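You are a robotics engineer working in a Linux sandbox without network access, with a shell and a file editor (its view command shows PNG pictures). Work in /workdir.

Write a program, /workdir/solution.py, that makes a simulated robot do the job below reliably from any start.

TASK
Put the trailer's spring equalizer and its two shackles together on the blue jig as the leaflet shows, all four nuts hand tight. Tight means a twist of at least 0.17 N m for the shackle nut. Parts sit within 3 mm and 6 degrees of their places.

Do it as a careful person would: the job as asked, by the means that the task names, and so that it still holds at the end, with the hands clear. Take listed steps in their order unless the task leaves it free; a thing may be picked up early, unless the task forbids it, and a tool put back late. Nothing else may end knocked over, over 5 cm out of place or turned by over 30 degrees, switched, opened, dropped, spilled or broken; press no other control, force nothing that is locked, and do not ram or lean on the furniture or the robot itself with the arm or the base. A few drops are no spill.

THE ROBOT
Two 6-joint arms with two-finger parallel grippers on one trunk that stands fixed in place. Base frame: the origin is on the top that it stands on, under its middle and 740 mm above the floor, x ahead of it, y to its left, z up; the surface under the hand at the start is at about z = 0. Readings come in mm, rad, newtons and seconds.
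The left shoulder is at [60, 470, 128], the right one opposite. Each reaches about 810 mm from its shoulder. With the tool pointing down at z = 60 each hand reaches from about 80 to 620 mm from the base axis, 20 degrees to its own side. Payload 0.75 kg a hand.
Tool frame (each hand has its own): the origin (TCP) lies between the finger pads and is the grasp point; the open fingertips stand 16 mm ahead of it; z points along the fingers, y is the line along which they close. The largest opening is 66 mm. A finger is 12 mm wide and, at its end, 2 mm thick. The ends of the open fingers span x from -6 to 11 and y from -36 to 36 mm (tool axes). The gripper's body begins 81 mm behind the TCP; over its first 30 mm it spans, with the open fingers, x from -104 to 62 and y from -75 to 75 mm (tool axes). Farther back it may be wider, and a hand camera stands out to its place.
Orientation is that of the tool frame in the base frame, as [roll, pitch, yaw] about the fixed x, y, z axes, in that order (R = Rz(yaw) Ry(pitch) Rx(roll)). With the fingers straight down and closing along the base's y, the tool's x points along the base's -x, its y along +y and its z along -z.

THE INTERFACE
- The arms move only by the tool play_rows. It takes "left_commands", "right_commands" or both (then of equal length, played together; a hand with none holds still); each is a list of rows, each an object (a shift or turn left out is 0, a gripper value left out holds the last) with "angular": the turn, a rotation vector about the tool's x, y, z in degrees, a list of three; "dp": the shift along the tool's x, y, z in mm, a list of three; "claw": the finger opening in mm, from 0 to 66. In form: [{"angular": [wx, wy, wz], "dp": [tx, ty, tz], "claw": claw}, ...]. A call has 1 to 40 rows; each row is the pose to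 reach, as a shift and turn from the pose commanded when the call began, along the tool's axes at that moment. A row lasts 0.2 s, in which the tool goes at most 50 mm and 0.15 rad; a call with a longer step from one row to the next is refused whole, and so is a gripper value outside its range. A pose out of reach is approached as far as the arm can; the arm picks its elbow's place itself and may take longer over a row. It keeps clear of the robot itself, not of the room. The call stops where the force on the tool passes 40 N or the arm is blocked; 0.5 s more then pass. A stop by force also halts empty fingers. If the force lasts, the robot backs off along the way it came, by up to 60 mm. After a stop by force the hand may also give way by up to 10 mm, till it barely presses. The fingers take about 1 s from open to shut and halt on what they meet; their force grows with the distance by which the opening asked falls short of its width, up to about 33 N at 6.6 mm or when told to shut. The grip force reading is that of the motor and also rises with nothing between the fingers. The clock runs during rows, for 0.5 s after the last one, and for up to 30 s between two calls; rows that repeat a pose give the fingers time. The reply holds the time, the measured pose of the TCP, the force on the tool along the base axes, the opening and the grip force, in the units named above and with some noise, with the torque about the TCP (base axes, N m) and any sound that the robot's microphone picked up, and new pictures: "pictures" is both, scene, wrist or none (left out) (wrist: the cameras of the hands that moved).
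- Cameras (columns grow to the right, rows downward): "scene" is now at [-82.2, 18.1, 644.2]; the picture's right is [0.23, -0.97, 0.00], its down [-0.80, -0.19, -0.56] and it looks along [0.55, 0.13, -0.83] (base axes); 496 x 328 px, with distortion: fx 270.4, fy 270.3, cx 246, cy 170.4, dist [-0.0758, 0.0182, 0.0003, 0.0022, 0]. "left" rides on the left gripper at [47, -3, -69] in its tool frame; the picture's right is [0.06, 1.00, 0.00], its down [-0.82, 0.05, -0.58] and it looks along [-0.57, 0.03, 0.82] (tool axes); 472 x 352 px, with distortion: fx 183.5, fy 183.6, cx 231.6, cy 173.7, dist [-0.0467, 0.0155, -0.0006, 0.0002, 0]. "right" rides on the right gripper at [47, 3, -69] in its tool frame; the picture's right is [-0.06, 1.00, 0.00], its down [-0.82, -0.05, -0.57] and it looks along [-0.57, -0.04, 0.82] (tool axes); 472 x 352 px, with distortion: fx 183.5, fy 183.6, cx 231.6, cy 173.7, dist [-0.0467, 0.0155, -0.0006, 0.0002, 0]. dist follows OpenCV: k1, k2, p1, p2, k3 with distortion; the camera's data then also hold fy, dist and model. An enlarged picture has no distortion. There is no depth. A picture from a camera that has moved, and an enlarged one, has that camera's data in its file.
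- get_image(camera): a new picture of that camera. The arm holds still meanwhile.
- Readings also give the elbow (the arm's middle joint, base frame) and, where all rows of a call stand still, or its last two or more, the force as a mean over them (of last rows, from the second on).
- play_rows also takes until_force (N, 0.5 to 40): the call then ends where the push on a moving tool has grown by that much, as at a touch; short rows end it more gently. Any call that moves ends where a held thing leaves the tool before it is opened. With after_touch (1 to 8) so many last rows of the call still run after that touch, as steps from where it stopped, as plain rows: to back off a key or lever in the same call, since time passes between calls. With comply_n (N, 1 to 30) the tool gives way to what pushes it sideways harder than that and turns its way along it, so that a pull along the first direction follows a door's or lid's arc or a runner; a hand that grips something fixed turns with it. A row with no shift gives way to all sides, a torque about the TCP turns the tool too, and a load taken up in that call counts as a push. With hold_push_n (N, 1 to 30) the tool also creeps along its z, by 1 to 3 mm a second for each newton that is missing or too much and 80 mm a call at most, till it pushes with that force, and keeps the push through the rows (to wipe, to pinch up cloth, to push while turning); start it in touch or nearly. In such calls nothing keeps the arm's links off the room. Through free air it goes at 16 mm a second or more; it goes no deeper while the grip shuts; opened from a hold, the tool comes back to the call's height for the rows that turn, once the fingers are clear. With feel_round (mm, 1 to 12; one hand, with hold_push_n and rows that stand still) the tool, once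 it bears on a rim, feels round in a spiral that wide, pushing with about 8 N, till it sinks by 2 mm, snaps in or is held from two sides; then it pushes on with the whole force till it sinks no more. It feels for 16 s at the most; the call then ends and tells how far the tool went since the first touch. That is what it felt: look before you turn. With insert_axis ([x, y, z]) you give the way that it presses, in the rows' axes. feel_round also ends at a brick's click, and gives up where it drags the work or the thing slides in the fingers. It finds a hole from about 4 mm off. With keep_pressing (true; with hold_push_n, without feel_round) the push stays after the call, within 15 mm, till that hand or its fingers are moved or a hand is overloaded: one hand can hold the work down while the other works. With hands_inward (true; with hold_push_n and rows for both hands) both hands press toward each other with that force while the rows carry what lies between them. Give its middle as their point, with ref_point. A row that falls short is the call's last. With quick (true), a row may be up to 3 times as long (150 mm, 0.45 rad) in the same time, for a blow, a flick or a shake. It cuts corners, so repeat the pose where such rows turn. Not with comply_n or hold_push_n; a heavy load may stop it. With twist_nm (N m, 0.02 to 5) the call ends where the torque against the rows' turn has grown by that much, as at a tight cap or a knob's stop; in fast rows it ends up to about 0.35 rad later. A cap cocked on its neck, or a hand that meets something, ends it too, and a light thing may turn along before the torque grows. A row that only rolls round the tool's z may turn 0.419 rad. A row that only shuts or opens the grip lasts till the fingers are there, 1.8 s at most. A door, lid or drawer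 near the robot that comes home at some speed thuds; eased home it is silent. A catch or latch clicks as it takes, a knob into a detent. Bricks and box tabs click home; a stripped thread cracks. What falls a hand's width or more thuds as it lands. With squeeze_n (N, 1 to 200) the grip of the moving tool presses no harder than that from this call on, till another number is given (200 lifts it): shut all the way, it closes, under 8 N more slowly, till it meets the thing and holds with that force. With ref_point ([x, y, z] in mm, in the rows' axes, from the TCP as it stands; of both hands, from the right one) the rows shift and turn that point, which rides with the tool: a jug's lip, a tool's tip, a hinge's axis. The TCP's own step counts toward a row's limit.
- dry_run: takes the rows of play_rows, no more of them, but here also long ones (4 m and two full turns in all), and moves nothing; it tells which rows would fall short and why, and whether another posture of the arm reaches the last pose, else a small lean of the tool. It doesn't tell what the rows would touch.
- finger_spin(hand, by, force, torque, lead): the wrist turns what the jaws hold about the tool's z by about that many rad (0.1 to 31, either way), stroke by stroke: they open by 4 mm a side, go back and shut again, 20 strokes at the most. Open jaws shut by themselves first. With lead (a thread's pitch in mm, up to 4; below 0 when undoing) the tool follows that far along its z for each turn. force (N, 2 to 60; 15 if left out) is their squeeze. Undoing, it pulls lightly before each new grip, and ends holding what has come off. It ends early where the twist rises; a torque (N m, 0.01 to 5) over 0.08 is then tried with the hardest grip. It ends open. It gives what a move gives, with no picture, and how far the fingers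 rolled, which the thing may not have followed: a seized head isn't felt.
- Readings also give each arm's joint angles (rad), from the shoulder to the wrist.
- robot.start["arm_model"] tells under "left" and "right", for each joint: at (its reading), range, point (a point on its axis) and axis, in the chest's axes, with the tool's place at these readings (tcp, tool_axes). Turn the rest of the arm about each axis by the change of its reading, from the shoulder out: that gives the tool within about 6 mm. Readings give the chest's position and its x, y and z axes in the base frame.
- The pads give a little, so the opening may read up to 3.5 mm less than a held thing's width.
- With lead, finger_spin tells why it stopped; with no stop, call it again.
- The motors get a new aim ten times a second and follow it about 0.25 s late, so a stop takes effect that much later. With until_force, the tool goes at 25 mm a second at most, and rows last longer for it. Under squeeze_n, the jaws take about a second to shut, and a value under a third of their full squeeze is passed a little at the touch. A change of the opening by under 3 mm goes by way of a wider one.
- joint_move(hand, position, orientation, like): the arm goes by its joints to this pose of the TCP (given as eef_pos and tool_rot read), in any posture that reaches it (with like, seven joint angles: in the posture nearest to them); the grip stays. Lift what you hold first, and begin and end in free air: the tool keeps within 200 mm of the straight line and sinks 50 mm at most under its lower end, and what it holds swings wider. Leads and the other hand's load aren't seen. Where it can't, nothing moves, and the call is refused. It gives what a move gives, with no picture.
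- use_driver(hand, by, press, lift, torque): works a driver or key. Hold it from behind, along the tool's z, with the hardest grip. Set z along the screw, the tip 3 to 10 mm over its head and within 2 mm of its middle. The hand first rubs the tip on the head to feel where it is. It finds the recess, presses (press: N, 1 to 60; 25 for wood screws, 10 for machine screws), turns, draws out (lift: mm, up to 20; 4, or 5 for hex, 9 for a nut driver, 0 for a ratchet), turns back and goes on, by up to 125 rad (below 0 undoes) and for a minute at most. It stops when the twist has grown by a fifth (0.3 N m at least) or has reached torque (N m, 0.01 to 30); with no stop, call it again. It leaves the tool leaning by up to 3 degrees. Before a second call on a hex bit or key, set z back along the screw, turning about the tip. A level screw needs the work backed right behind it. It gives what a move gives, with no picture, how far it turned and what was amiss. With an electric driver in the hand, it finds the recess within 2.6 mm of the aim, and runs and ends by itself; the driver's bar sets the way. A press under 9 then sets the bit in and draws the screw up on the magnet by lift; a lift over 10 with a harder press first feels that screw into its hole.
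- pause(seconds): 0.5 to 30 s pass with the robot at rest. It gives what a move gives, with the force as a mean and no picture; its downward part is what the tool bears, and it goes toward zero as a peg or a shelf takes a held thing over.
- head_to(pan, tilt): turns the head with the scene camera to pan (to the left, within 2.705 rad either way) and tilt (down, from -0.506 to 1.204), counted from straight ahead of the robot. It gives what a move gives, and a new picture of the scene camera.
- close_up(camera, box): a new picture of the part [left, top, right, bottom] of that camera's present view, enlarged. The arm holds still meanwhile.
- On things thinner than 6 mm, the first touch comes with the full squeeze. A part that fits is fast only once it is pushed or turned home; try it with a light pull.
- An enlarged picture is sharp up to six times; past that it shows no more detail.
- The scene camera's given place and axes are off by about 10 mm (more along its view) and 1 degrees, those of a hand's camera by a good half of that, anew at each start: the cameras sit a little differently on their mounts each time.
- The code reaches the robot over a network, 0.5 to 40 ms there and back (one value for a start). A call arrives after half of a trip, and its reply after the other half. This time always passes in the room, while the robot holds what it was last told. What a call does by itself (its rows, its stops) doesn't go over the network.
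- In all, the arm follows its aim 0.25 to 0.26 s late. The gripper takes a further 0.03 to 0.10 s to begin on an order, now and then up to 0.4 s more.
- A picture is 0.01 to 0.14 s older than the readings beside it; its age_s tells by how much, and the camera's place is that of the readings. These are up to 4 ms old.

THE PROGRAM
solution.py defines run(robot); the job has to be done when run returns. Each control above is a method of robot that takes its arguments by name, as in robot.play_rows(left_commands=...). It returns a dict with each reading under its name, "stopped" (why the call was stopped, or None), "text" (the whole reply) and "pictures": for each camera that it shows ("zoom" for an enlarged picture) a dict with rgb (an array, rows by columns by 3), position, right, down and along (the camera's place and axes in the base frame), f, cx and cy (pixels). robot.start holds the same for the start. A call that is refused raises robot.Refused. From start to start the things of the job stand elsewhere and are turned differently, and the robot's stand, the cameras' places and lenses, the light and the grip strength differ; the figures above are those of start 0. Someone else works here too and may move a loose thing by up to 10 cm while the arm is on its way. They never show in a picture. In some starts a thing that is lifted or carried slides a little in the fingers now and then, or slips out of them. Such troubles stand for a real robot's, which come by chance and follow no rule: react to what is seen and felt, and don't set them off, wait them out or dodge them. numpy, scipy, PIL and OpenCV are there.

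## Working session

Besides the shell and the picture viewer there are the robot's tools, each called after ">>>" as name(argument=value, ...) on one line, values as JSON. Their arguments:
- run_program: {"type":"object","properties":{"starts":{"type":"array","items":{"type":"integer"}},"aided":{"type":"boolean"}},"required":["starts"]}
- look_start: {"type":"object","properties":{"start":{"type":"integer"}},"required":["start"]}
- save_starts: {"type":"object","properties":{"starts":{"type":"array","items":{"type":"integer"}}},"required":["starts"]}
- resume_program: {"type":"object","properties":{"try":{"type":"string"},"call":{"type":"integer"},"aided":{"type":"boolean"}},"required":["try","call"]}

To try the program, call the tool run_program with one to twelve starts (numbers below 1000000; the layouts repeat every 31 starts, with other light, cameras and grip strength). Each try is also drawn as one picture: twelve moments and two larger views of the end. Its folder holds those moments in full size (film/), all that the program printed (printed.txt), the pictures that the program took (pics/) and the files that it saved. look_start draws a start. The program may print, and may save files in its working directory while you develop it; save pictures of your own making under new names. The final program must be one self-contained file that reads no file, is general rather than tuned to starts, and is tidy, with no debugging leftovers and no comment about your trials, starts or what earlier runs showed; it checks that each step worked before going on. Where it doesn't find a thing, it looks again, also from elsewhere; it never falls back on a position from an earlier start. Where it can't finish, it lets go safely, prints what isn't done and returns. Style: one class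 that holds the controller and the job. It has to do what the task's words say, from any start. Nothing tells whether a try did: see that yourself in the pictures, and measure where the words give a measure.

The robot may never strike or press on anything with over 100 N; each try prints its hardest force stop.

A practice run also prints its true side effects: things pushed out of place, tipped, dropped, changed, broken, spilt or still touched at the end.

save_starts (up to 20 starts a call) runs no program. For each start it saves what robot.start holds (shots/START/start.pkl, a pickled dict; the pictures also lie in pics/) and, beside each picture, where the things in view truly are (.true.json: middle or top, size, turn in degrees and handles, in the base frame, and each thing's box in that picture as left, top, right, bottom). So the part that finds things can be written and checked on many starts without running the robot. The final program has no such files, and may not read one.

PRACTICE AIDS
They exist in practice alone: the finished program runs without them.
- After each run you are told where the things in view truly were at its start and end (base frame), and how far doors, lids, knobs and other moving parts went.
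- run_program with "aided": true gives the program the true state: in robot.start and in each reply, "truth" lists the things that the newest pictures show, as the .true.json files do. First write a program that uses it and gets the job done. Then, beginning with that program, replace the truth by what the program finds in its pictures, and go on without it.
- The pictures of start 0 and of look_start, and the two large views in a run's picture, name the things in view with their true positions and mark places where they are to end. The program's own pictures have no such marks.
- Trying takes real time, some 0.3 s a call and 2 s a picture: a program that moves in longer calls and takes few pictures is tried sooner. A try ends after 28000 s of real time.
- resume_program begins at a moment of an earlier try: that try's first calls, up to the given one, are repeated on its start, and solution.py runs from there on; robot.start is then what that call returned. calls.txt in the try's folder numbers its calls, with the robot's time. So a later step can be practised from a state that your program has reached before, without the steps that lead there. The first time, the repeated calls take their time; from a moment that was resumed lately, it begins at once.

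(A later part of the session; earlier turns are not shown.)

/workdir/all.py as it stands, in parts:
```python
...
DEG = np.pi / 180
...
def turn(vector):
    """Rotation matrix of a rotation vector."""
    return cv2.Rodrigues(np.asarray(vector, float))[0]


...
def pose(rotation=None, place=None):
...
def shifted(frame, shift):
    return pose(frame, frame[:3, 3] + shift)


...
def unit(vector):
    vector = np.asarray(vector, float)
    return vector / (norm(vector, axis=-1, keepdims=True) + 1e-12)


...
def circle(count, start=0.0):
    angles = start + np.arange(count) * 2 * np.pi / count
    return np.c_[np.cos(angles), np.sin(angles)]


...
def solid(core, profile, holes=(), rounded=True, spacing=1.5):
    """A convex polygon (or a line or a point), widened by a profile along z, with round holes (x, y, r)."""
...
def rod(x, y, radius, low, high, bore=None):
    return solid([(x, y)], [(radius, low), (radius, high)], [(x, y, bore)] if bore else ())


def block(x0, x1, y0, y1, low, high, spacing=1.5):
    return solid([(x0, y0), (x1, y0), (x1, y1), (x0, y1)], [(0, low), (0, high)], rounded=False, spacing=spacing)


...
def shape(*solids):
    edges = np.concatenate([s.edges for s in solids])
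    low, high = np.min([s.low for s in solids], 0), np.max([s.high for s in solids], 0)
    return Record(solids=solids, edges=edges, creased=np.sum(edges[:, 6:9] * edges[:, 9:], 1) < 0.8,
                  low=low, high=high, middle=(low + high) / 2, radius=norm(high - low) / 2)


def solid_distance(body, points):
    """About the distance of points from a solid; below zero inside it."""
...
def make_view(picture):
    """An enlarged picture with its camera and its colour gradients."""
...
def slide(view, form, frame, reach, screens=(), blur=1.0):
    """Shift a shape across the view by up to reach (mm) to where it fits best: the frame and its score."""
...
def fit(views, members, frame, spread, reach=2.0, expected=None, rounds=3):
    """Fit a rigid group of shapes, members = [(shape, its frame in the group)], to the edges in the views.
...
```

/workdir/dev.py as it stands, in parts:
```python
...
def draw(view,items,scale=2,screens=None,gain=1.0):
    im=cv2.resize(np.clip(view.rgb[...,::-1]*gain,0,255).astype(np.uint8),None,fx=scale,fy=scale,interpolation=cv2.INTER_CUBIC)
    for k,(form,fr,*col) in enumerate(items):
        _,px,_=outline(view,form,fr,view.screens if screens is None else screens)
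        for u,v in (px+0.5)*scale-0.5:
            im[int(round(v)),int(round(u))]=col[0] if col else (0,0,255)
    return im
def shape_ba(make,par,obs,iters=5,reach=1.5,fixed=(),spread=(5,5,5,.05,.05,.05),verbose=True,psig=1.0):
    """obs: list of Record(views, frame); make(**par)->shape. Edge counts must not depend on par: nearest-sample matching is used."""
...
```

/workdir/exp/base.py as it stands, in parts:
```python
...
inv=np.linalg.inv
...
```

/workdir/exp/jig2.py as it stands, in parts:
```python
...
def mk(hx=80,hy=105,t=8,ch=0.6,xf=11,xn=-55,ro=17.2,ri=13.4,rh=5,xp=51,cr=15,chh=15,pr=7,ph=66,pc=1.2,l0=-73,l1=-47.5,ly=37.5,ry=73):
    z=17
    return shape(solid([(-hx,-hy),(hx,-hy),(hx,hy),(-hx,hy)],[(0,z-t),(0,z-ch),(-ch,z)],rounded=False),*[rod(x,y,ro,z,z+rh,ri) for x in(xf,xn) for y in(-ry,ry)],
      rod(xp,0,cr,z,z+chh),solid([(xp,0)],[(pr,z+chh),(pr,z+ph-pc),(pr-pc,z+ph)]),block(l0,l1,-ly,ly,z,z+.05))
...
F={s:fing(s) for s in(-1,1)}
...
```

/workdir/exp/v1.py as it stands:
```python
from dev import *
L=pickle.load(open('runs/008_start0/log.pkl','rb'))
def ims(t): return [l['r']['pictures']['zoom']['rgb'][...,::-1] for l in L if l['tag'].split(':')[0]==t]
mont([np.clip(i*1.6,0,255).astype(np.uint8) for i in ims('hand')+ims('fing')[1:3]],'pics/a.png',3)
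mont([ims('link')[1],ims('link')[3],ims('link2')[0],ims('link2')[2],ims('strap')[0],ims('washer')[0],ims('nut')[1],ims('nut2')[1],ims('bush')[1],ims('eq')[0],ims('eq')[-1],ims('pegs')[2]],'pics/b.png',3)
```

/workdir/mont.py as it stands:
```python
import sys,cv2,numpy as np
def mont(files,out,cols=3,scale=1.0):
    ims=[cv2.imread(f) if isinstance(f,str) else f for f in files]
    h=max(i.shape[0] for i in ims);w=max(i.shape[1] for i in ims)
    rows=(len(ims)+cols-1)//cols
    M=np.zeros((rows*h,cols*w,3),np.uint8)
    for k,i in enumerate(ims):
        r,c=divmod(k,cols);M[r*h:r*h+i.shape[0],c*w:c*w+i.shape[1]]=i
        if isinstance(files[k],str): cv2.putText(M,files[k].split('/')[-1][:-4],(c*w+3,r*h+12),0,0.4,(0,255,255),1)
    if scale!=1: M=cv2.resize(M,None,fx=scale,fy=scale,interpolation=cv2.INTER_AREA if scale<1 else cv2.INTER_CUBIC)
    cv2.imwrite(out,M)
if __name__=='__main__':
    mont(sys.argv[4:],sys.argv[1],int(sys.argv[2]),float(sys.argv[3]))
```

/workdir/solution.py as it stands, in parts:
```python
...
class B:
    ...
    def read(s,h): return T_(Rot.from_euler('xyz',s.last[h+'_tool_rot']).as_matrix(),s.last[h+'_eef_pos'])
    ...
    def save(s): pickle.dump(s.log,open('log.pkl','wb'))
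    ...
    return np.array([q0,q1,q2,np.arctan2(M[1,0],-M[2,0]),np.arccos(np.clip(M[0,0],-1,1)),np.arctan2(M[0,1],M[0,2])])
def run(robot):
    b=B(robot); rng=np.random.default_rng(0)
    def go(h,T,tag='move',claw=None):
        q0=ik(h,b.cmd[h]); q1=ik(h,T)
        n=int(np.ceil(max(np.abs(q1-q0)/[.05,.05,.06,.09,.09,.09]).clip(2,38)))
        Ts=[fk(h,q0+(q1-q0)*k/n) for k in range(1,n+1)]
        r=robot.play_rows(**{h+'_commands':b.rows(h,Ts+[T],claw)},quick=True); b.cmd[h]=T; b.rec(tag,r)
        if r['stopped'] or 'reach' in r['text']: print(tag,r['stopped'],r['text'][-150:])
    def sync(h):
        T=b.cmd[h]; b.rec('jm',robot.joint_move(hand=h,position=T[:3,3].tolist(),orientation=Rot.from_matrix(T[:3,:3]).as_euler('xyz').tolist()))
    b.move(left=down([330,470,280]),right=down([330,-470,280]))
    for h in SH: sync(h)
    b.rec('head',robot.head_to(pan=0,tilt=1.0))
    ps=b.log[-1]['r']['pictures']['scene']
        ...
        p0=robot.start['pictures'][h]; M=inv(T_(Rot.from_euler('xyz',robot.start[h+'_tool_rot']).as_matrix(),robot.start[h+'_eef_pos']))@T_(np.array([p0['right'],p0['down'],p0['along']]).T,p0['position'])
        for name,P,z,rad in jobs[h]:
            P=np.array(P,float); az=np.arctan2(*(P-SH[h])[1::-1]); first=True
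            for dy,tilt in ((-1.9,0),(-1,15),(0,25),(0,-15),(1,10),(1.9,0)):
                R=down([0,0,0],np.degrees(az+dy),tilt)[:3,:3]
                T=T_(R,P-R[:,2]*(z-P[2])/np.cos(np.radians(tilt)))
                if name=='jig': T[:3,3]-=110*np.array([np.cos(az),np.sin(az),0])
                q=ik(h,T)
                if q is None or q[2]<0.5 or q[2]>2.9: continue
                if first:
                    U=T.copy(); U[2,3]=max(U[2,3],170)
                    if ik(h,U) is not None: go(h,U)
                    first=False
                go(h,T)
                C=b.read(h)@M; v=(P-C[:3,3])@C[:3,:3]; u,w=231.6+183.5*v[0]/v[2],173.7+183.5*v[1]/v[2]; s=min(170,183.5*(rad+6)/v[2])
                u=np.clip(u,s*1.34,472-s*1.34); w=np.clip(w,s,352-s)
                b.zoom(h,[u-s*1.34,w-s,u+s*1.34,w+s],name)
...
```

View /workdir/pics/a.png

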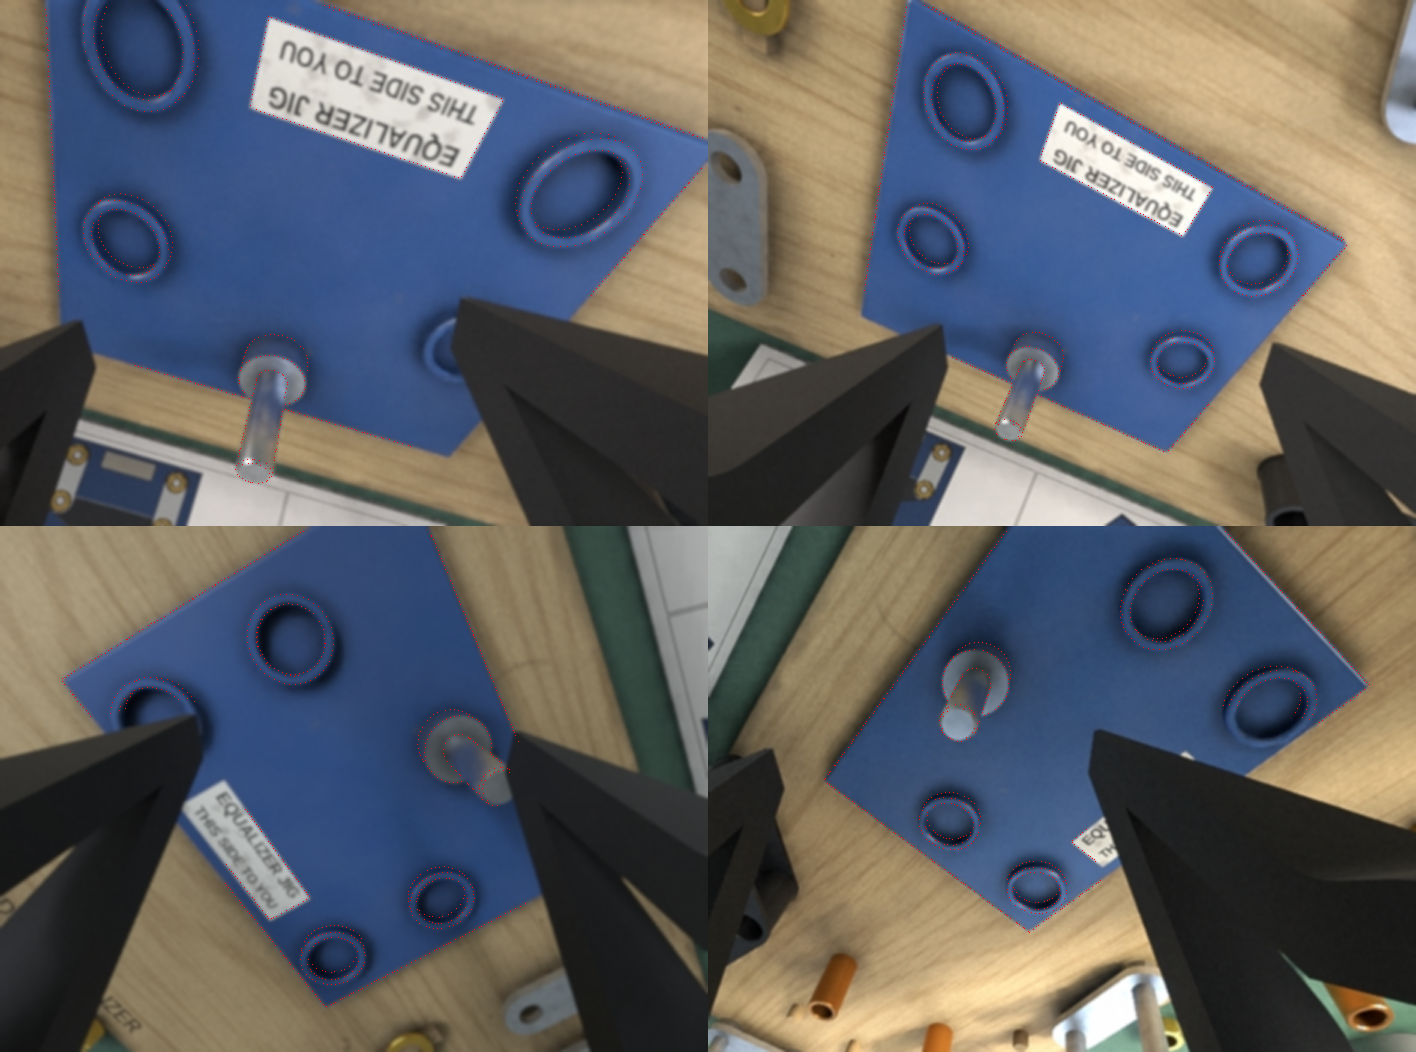

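View /workdir/pics/b.png

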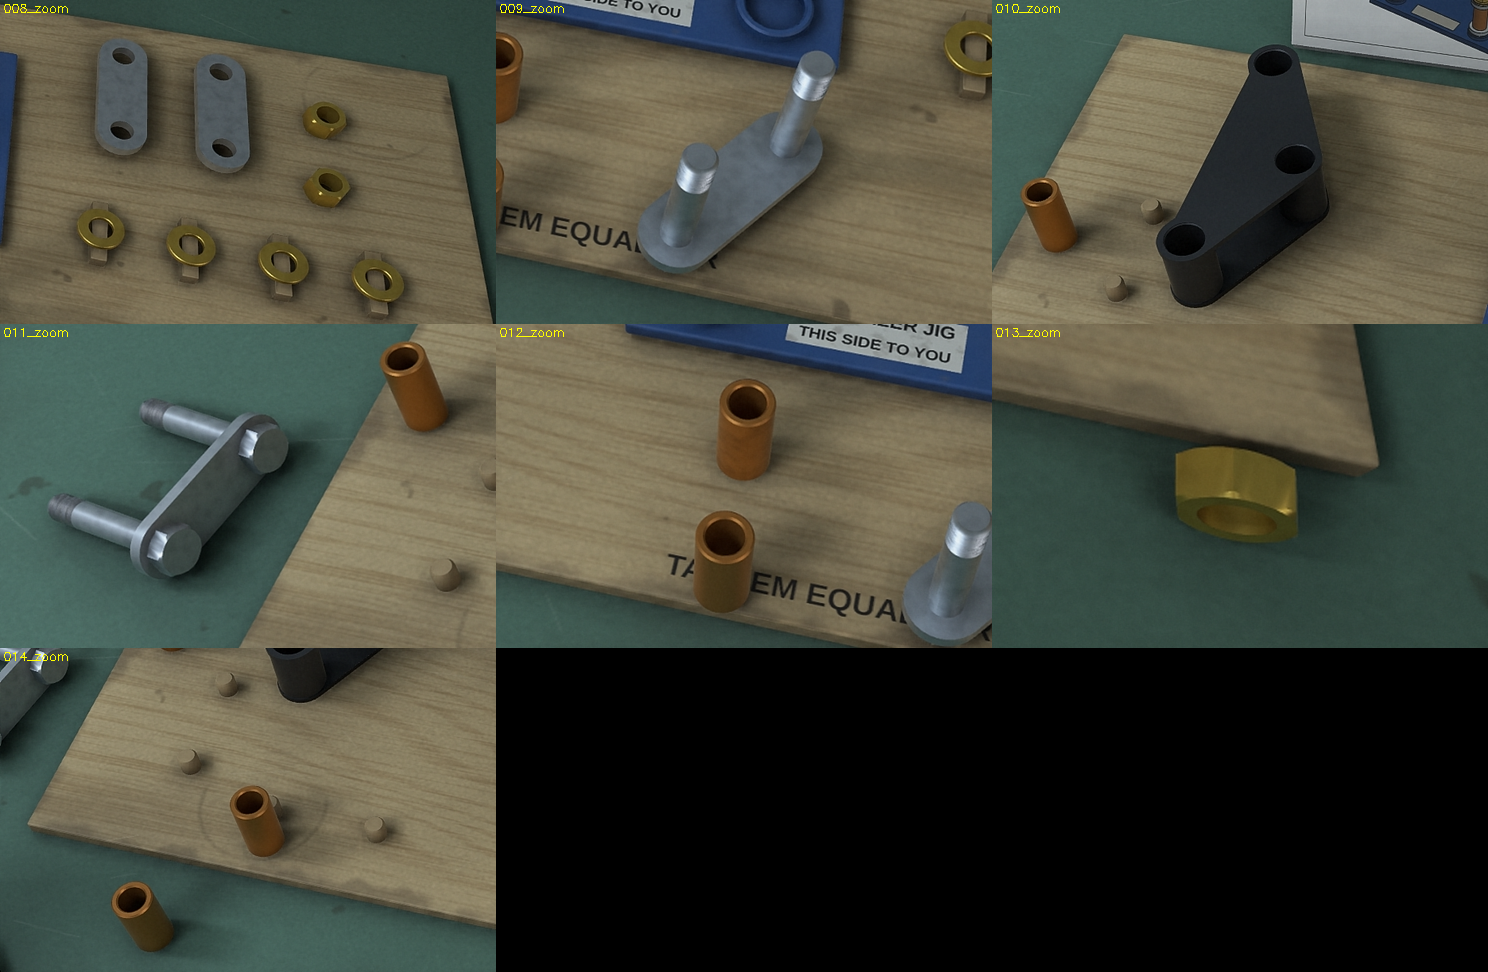

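```bash
cd /workdir && python3 - <<'EOF'
s=open('solution.py').read()
s=s.replace("""        if r['stopped'] or 'reach' in r['text']: print(tag,r['stopped'],r['text'][-150:])""","""        if r['stopped'] or 'reach' in r['text']:
            print(len(b.log),q0.round(2),q1.round(2),n,r['stopped'],[x[50:] for x in r['text'].split('\\n') if 'reach' in x]); b.cmd[h]=b.read(h); sync(h)""")
s=s.replace("def run(robot):\n    b=B(robot); rng","def run(robot):\n    b=B(robot)\n    try: job(robot,b)\n    finally: b.save()\ndef job(robot,b):\n    rng")
s=s.replace("q[2]>2.9: continue","q[2]>2.9 or q[4]>2.1 or q[4]<0.2: continue")
open('solution.py','w').write(s)
EOF
head -c 600 runs/008_start0/printed.txt; grep -v "play_rows$\|close_up$" runs/008_start0/calls.txt | head; rm pics/*.png
```

```text
move None  z of: [1.396, -2.443]
chest position: [0.0, 0.0, 128.2]
chest axes: [[1.0, 0.0, 0.0], [0.0, 1.0, 0.0], [0.0, 0.0, 1.0]]
head pan, tilt: [-0.002, 1.0]
move None  z of: [1.396, -2.443]
chest position: [0.0, 0.0, 128.2]
chest axes: [[1.0, 0.0, 0.0], [0.0, 1.0, 0.0], [0.0, 0.0, 1.0]]
head pan, tilt: [-0.002, 1.0]
Traceback (most recent call last):
  File "solution.py", line2 4.3 s joint_move
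3 5.0 s joint_move
4 6.2 s head_to
```

>>> run_program(starts=[0])

```text
start 0: the program ran to its end; ended at 358 s after 199 calls; force stops 0; side effects: none; picture: runs/009_start0/film.png
truly, at the start (base frame, mm): black equalizer middle [418.0, 268.0, 31.0], turned 178.0 degrees; two bolt shackle link middle [293.0, 493.0, 12.0], turned -102.0 degrees; shackle strap middle [460.0, -160.0, 22.0], turned -90.0 degrees; two bolt shackle link middle [252.0, -49.0, 51.0], turned -128.0 degrees; shackle strap middle [460.0, -225.0, 22.0], turned -90.0 degrees; bronze bushing middle [278.0, 59.0, 31.0], turned 60.0 degrees; bronze bushing middle [231.0, 272.0, 31.0], turned -127.0 degrees; bronze bushing middle [164.0, 315.0, 22.0], turned -114.0 degrees; bronze bushing middle [219.0, 56.0, 31.0], turned 135.0 degrees; bronze bushing middle [361.0, 385.0, 31.0], turned -112.0 degrees; shackle washer middle [350.0, -150.0, 19.0], turned -90.0 degrees; shackle washer middle [350.0, -205.0, 19.0], turned -90.0 degrees; shackle washer middle [350.0, -260.0, 19.0], turned -90.0 degrees; shackle washer middle [350.0, -315.0, 19.0], turned -90.0 degrees; shackle nut middle [417.0, -292.0, 15.0], turned 26.0 degrees; shackle nut middle [195.0, -351.0, 11.0], turned -98.0 degrees
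truly, at the end (base frame, mm): black equalizer middle [418.0, 268.0, 31.0], turned 178.0 degrees; two bolt shackle link middle [293.0, 493.0, 12.0], turned -102.0 degrees; shackle strap middle [460.0, -160.0, 22.0], turned -90.0 degrees; two bolt shackle link middle [252.0, -49.0, 51.0], turned -128.0 degrees; shackle strap middle [460.0, -225.0, 22.0], turned -90.0 degrees; bronze bushing middle [278.0, 59.0, 31.0], turned 60.0 degrees; bronze bushing middle [231.0, 272.0, 31.0], turned -127.0 degrees; bronze bushing middle [164.0, 315.0, 22.0], turned -114.0 degrees; bronze bushing middle [219.0, 56.0, 31.0], turned 135.0 degrees; bronze bushing middle [361.0, 385.0, 31.0], turned -112.0 degrees; shackle washer middle [350.0, -150.0, 19.0], turned -90.0 degrees; shackle washer middle [350.0, -205.0, 19.0], turned -90.0 degrees; shackle washer middle [350.0, -260.0, 19.0], turned -90.0 degrees; shackle washer middle [350.0, -315.0, 19.0], turned -90.0 degrees; shackle nut middle [417.0, -292.0, 15.0], turned 26.0 degrees; shackle nut middle [195.0, -351.0, 11.0], turned -98.0 degrees
71 [ 0.72 -0.44  2.57  0.    1.01  1.9 ] [ 1.09 -0.53  2.66 -0.31  0.98  1.54] 8 None ["arm can: row 7 (row 7: the arm would meet the robot's body; short by 1.0 mm and 0.087 rad)"]
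74 [ 1.   -0.49  2.64 -0.23  0.99  1.62] [ 0.72 -0.96  2.88  0.    0.78 -0.  ] 19 None ["arm can: row 1 (row 1: the arm would meet the robot's body; short by 2.0 mm and 0.052 rad)"]
```

```bash
cd /workdir && ./py exp/v1.py
```

```text
Traceback (most recent call last):
  File "/workdir/exp/v1.py", line 2, in <module>
    L=pickle.load(open('runs/008_start0/log.pkl','rb'))
                  ~~~~^^^^^^^^^^^^^^^^^^^^^^^^^^^^^^^^
FileNotFoundError: [Errno 2] No such file or directory: 'runs/008_start0/log.pkl'
```

View /workdir/pics/a.png

```text
The path /workdir/pics/a.png does not exist. Please provide a valid path.
```

View /workdir/pics/b.png

```text
The path /workdir/pics/b.png does not exist. Please provide a valid path.
```

```bash
cd /workdir && sed -i s/008_/009_/ exp/v1.py && ./py exp/v1.py
```

```text
(no output)
```

View /workdir/pics/a.png

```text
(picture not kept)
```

View /workdir/pics/b.png

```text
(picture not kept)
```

```bash
cd /workdir && cat > exp/parts.py <<'EOF'
from dev import *
import inspect
from jig2 import F
L=pickle.load(open('runs/009_start0/log.pkl','rb'))
def views(t):
    out=[]
    for l in L:
        if l['tag'].split(':')[0]==t:
            h=l['tag'].split(':')[1]; v=make_view(l['r']['pictures']['zoom']); r=l['last']
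            T=pose(Rotation.from_euler('xyz',r[h+'_tool_rot']).as_matrix(),r[h+'_eef_pos']); v.T=T; v.h=h; v.w=r[h+'_width']
            v.screens=[(F[s],T@pose(None,[0,s*v.w/2,0]),6) for s in F]; out.append(v)
    return out
def link(hh=9,pt=15,pr=16,br=7,top=83,ch=1,hr=12.4,th=66):
    return shape(solid([(-33,0),(33,0)],[(pr,hh),(pr,pt)]),*[s for x in(-33,33) for s in (rod(x,0,hr,0,hh),rod(x,0,br,pt,th),solid([(x,0)],[(br,th),(br,top-ch),(br-ch,top)]))])
def bush(r=11,h=22,b=7.8,c=0.7): return shape(solid([(0,0)],[(r-c,-h),(r,c-h),(r,h-c),(r-c,h)],[(0,0,b)]))
def strap(r=16,h=3,b=7.8): return shape(solid([(-33,0),(33,0)],[(r,-h),(r,h)],[(x,0,b) for x in(-33,33)]))
def washer(r=14.5,h=1.5,b=7.8): return shape(rod(0,0,r,-h,h,b))
def nut(R=12.7,h=6,hc=5,r=10.8,b=7.4): return shape(solid(circle(6)*R,[(0,-hc),(0,hc)],[(0,0,b)],rounded=False,spacing=1),rod(0,0,r,-h,h,b))
def eq(r=16,h=22,t=4,b=11.8,ax=40):
    H=[(0,73),(0,-73),(ax,0)]; ho=[(x,y,b) for x,y in H]
    return shape(solid(H,[(r,h-t),(r,h)],ho),solid(H,[(r,-h),(r,t-h)],ho),*[rod(x,y,r,t-h,h-t,b) for x,y in H])
def P(p,yaw,roll=0): return pose(turn(Z*yaw*DEG)@turn(X*roll*DEG),p)
def run(mk,sets,fixed,reach=1.2):
    S=mk(); obs=[]
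    for t,inits in sets:
        for v in views(t):
            best=None
            for T in inits:
                for dz in(-5,0,5):
                    fr,sc=slide(v,S,shifted(T,Z*dz),20,v.screens,blur=2.5)
                    r=fit([v],[(S,np.eye(4))],fr,(10,10,10,.08,.08,.1),4,rounds=5)
                    if best is None or r.score>best.score: best=r
            obs.append(Record(views=[v],frame=best.frame,score=best.score))
    print(mk.__name__,np.array([o.score for o in obs]))
    obs=[o for o in obs if o.score>0.75*max(o.score for o in obs)]
    par={k:float(p.default) for k,p in inspect.signature(mk).parameters.items()}
    par=shape_ba(mk,par,obs,5,reach,fixed=fixed,verbose=False); par=shape_ba(mk,par,obs,5,reach/2,fixed=fixed)
    S=mk(**par); return [draw(o.views[0],[(S,o.frame)],scale=1,gain=1.4) for o in (obs[0],obs[-1])]
if __name__=='__main__':
  ims=run(link,[('link',[P((252,-49,9),-38)]),('link2',[P((293,493,12),-12,s*98)@pose(None,[0,0,-41.5]) for s in(-1,1)])],())
  ims+=run(bush,[('bush',[P((231,272,31),0)])],('r',))
  ims+=run(strap,[('strap',[P((460,-225,22),0)])],())
  ims+=run(washer,[('washer',[P((350,-260,18.5),0)])],('r',))
  ims+=run(nut,[('nut',[P((417,-292,15),26)]),('nut2',[P((195,-351,11),-98,90),P((195,-351,11),-8,90)])],('R',))
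  ims+=run(eq,[('eq',[P((418,268,31),178+s)@pose(None,[-20,0,0]) for s in(90,-90)])],())
  mont(ims,'pics/a.png',3)
EOF
time ./py exp/parts.py
```

```text
link [0.71 0.72 0.77 0.74 0.72 0.72 0.71 0.67 0.76 0.81 0.71 0.72]
score 0.78 {'hh': (8.98, 0.09), 'pt': (15.04, 0.1), 'pr': (16.01, 0.06), 'br': (7.02, 0.03), 'top': (83.11, 0.2), 'ch': (1.38, 0.07), 'hr': (11.03, 0.11), 'th': (65.14, 0.18)}
bush [0.62 0.7  0.69 0.49 0.67 0.67]
score 0.88 {'h': (21.88, 0.32), 'b': (7.51, 0.06), 'c': (-0.05, 0.07)}
strap [0.8  0.78 0.86 0.82 0.92 0.79]
score 0.86 {'r': (16.0, 0.1), 'h': (3.0, 0.11), 'b': (7.58, 0.07)}
washer [0.69 0.69 0.67 0.67 0.64 0.6 ]
score 0.71 {'h': (1.47, 0.08), 'b': (8.03, 0.05)}
nut [0.6  0.56 0.58 0.66 0.58 0.61 0.6  0.57 0.58 0.57 0.66 0.62]
score 0.74 {'h': (5.98, 0.07), 'hc': (5.96, 0.04), 'r': (11.28, 0.05), 'b': (7.39, 0.04)}
eq [0.67 0.48 0.56 0.73 0.57 0.71]
score 0.73 {'r': (16.47, 0.11), 'h': (22.15, 0.4), 't': (0.58, 0.36), 'b': (11.65, 0.09), 'ax': (39.98, 0.2)}
real	0m10.489s
user	0m10.134s
sys	0m0.248s
```

View /workdir/pics/a.png

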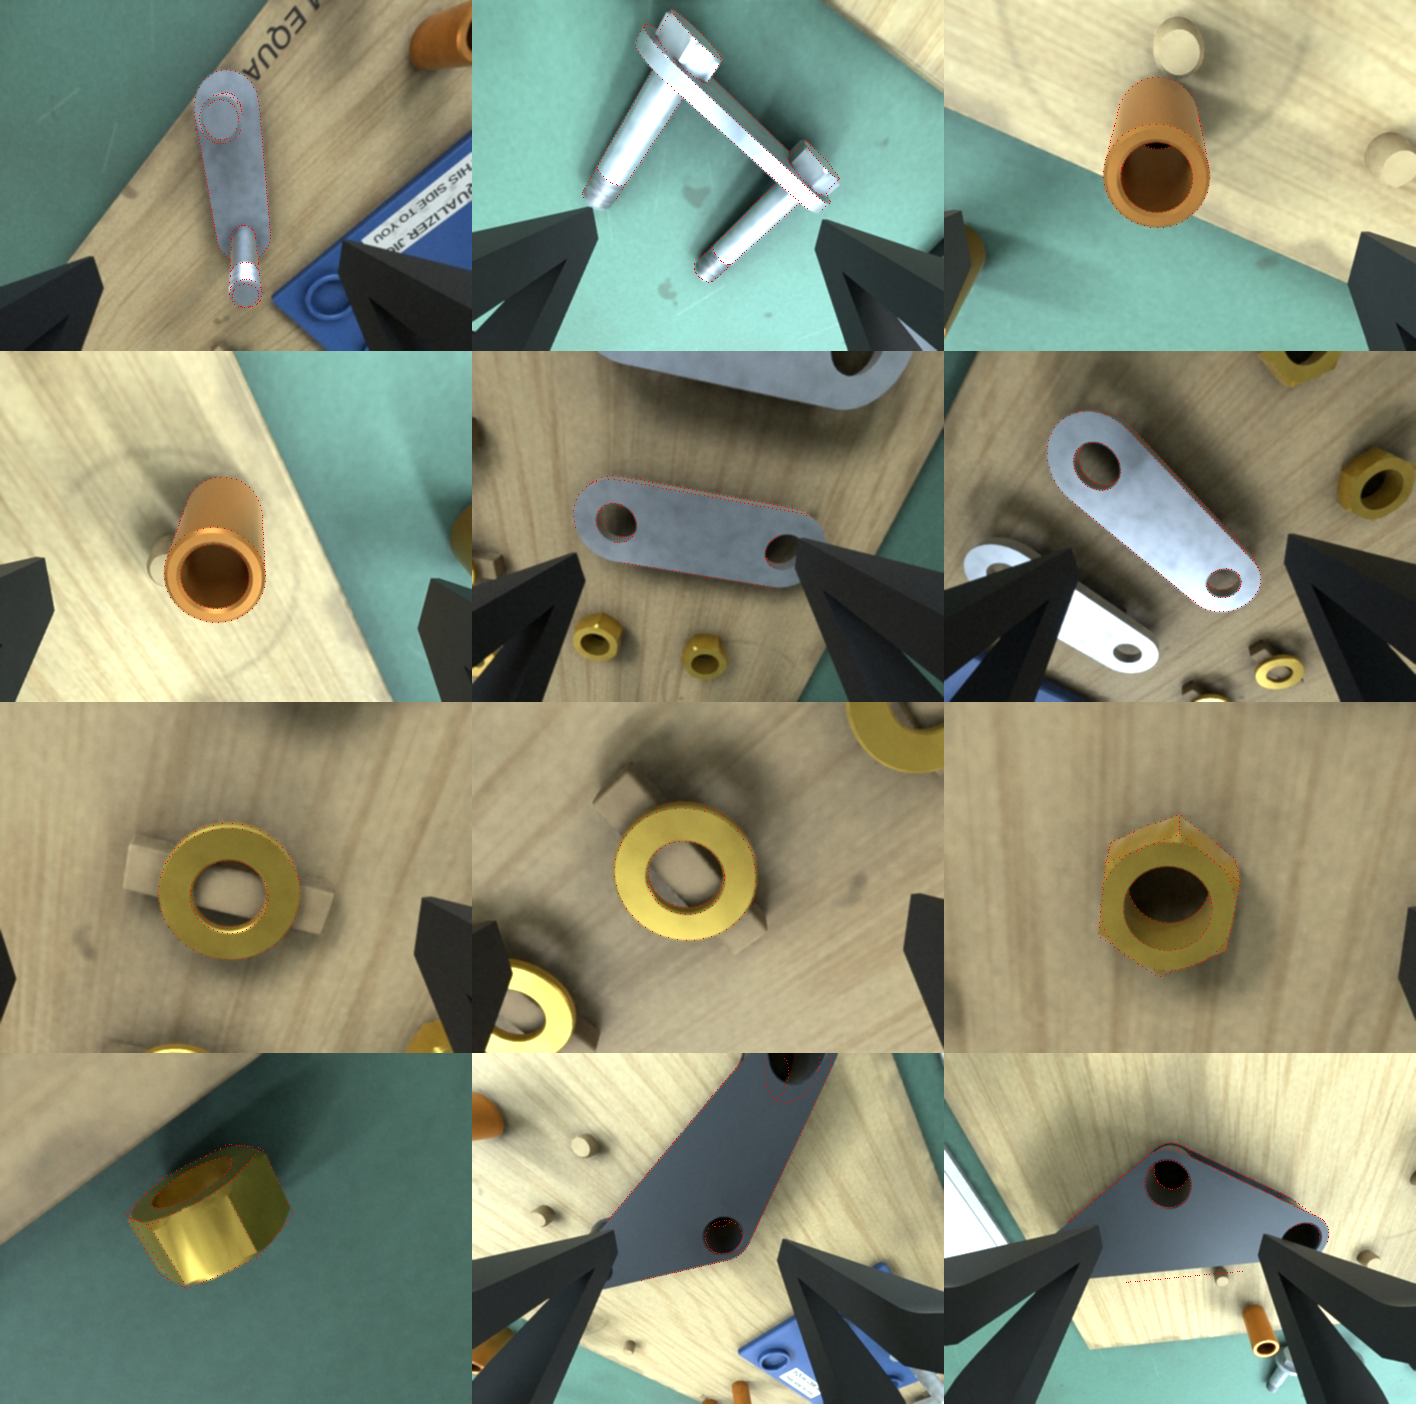

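```bash
cd /workdir && cat > exp/v2.py <<'EOF'
from parts import *
g=lambda im:(255*(np.clip(im/255.*1.8,0,1))**0.6).astype(np.uint8)
ims=[g(v.rgb[...,::-1]) for v in views('eq')[1:5]]
ims.append(g(cv2.imread('runs/003_start0/pics/010_zoom.png')))
ims.append(g(cv2.resize(cv2.imread('runs/004_start1/pics/003_zoom.png')[80:210,235:433],None,fx=2.5,fy=2.5)))
mont(ims,'pics/a.png',3)
EOF
./py exp/v2.py
```

```text
(no output)
```

View /workdir/pics/a.png

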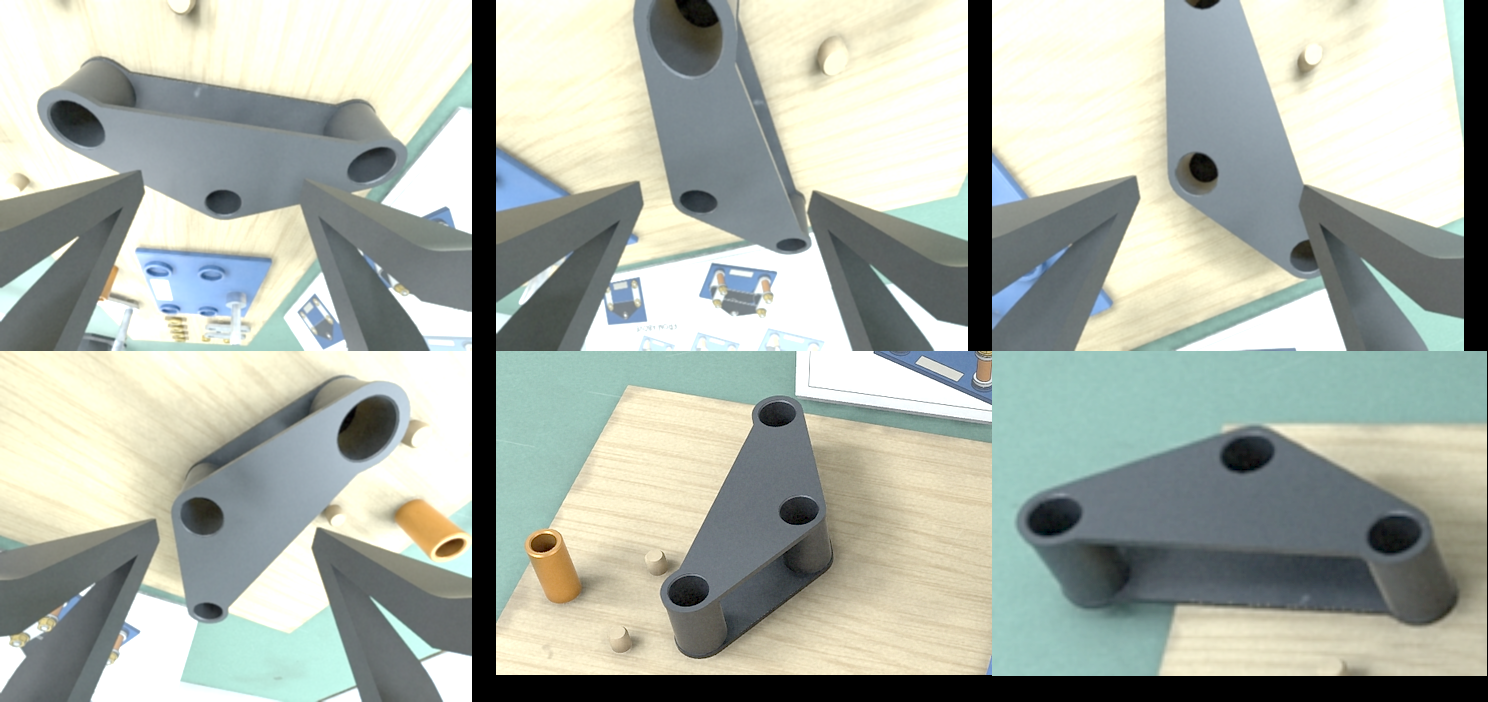

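```bash
cd /workdir && cat > exp/parts2.py <<'EOF'
from parts import *
def eq(r=16,h=22,t=3,b=11.7,ax=40,back=12,side=16):
    H=[(0,73),(0,-73),(ax,0)]; ho=[(x,y,b) for x,y in H]; n=unit([73,40])*side
    core=[(-back,73),(-back,-73),(n[0],-73-n[1]),(ax+n[0],-n[1]),(ax+n[0],n[1]),(n[0],73+n[1])]
    S=shape(solid(core,[(0,h-t),(0,h)],ho,rounded=False),solid(core,[(0,-h),(0,t-h)],ho,rounded=False),*[rod(x,y,r,-h,h,b) for x,y in H])
    for s in S.solids[:2]: s.edges=s.edges[np.min([np.hypot(s.edges[:,0]-x,s.edges[:,1]-y) for x,y in H],0)>16]
    for s in S.solids[2:]:
        e=s.edges; pl=Record(**{**vars(S.solids[0]),'holes':()}); d=solid_distance(pl,np.c_[e[:,:2],np.full(len(e),h-t/2)])
        s.edges=e[~((d<-0.1)&(np.abs(e[:,2])>h-.01)&(np.hypot(*(e[:,:2]-s.core[0]).T)>14))]
    return shape(*S.solids)
ims=run(eq,[('eq',[P((418,268,31),178+s)@pose(None,[-20,0,0]) for s in(90,-90)])],())
def board(z=19,x0=-195,x1=133,y0=-400,y1=400,pr=6,ph=10,px=-15,py=320,qx=-155,qy=260,qy2=195,qy3=130,dx=60):
    hx,hy=79.6,104.5
    return shape(solid([(-hx,-hy),(hx,-hy),(hx,hy),(-hx,hy)],[(0,z-3),(0,z)],rounded=False),*[rod(x,y,17.17,z,z+6.1,13.85) for x in(10,-56) for y in(-73,73)],
      rod(50.1,0,15.1,z,z+15.2),solid([(50.1,0)],[(6.95,z+15.2),(6.95,z+66.3),(6,z+67.3)]),block(-72.96,-48.67,-37.19,37.19,z,z+.05),
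      block(x0,x1,y0,y1,8.5,9),*[rod(x,y,pr,9,9+ph) for x,y in((px,py),(px-dx,py),(px-2*dx,py),(qx,qy),(qx,qy2),(qx,qy3))])
S=board(); obs=[]
for d,J in (('004_start1',(355,-35)),('004_start5',(355,-35)),('004_start7',(405,15)),('004_start8',(355,-35)),('009_start0',(405,15))):
    V=[make_view(l['r']['pictures']['zoom']) for l in pickle.load(open(f'runs/{d}/log.pkl','rb')) if l['tag']=='tile:scene']
    fr,sc=slide(V[1],S,P((*J,0),0),35,blur=2); r=fit(V,[(S,np.eye(4))],fr,(15,15,15,.03,.03,.03),12,rounds=6); obs.append(Record(views=V,frame=r.frame,score=r.score)); print(r.score,gap(P((*J,0),0),r.frame)*[1,1,1,57,57,57])
for v in views('jig')+views('pegs'):
    best=None
    for yaw in(-2,0,2):
        fr,sc=slide(v,S,P((405,15,0),yaw),25,v.screens,blur=2.5); r=fit([v],[(S,np.eye(4))],fr,(15,15,15,.08,.08,.08),12,rounds=6)
        if best is None or r.score>best.score: best=r
    obs.append(Record(views=[v],frame=best.frame,score=best.score))
print(np.array([o.score for o in obs])); obs=[o for o in obs if o.score>.4]
par={k:float(p.default) for k,p in inspect.signature(board).parameters.items()}
par=shape_ba(board,par,obs,6,5);par=shape_ba(board,par,obs,6,1.5)
S=board(**par); ims+=[draw(o.views[k],[(S,o.frame)],scale=1,gain=1.4) for o,k in ((obs[0],3),(obs[0],2),(obs[6],0),(obs[-2],0))]
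mont(ims,'pics/a.png',3)
for nm,mk,Ps in(('strap',strap,[(55,-175,22),(55,-240,22)]),('washer',washer,[(-55,-165,18.5),(-55,-330,18.5)])):
  for p in Ps:
    e=[]
    for o in obs[:5]:
        v=o.views[2]; fr,_=slide(v,mk(),o.frame@P(p,0),8); r=fit([v],[(mk(),np.eye(4))],fr,(5,5,.01,.001,.001,.05),3,expected=o.frame@P(p,0)); e.append((inv(o.frame)@r.frame)[:3,3])
    print(nm,np.mean(e,0),np.std(e,0))
EOF
time ./py exp/parts2.py
```

```text
eq [0.87 0.62 0.79 0.88 0.75 0.84]
score 0.91 {'r': (16.2, 0.15), 'h': (21.89, 0.38), 't': (1.09, 0.64), 'b': (11.56, 0.08), 'ax': (39.87, 0.2), 'back': (11.35, 0.17), 'side': (16.36, 0.13)}
0.7489719468913714 [32.04  0.72 -2.47  0.3  -0.87  0.35]
0.7775629442604769 [ -5.29 -12.28  -1.03  -0.21   0.03  -0.4 ]
0.7441797748611813 [-24.77  -7.14  11.67  -0.44   0.48   0.15]
0.7644119761876973 [-1.73  3.93  4.44 -0.82  0.36  0.84]
0.7833095087038646 [-4.76 -8.31 10.   -0.76 -0.18 -0.23]
[0.75 0.78 0.74 0.76 0.78 0.83 0.7  0.67 0.68 0.71 0.79 0.74 0.71 0.76 0.76 0.7  0.7  0.78 0.73 0.68 0.79]
score 0.76 {'z': (19.9, 0.41), 'x0': (-194.65, 0.28), 'x1': (135.01, 0.53), 'y0': (-399.92, 0.61), 'y1': (399.72, 0.52), 'pr': (5.25, 0.14), 'ph': (13.72, 0.54), 'px': (-15.22, 0.57), 'py': (319.72, 0.44), 'qx': (-154.93, 0.37), 'qy': (260.03, 0.51), 'qy2': (194.99, 0.46), 'qy3': (129.88, 0.62), 'dx': (59.79, 0.32)}
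score 0.76 {'z': (20.11, 0.26), 'x0': (-194.66, 0.16), 'x1': (135.57, 0.34), 'y0': (-400.63, 0.41), 'y1': (400.25, 0.36), 'pr': (5.24, 0.08), 'ph': (13.37, 0.34), 'px': (-15.1, 0.39), 'py': (320.2, 0.31), 'qx': (-155.18, 0.22), 'qy': (260.41, 0.33), 'qy2': (195.37, 0.28), 'qy3': (129.28, 0.43), 'dx': (59.91, 0.21)}
strap [  56.44 -175.86   22.  ] [0.05 0.16 0.01]
strap [  56.44 -241.12   22.  ] [0.09 0.1  0.01]
washer [ -53.99 -165.64   18.5 ] [0.17 0.24 0.01]
washer [ -53.8 -331.4   18.5] [0.13 0.18 0.01]
real	0m14.016s
user	0m13.487s
sys	0m0.520s
```

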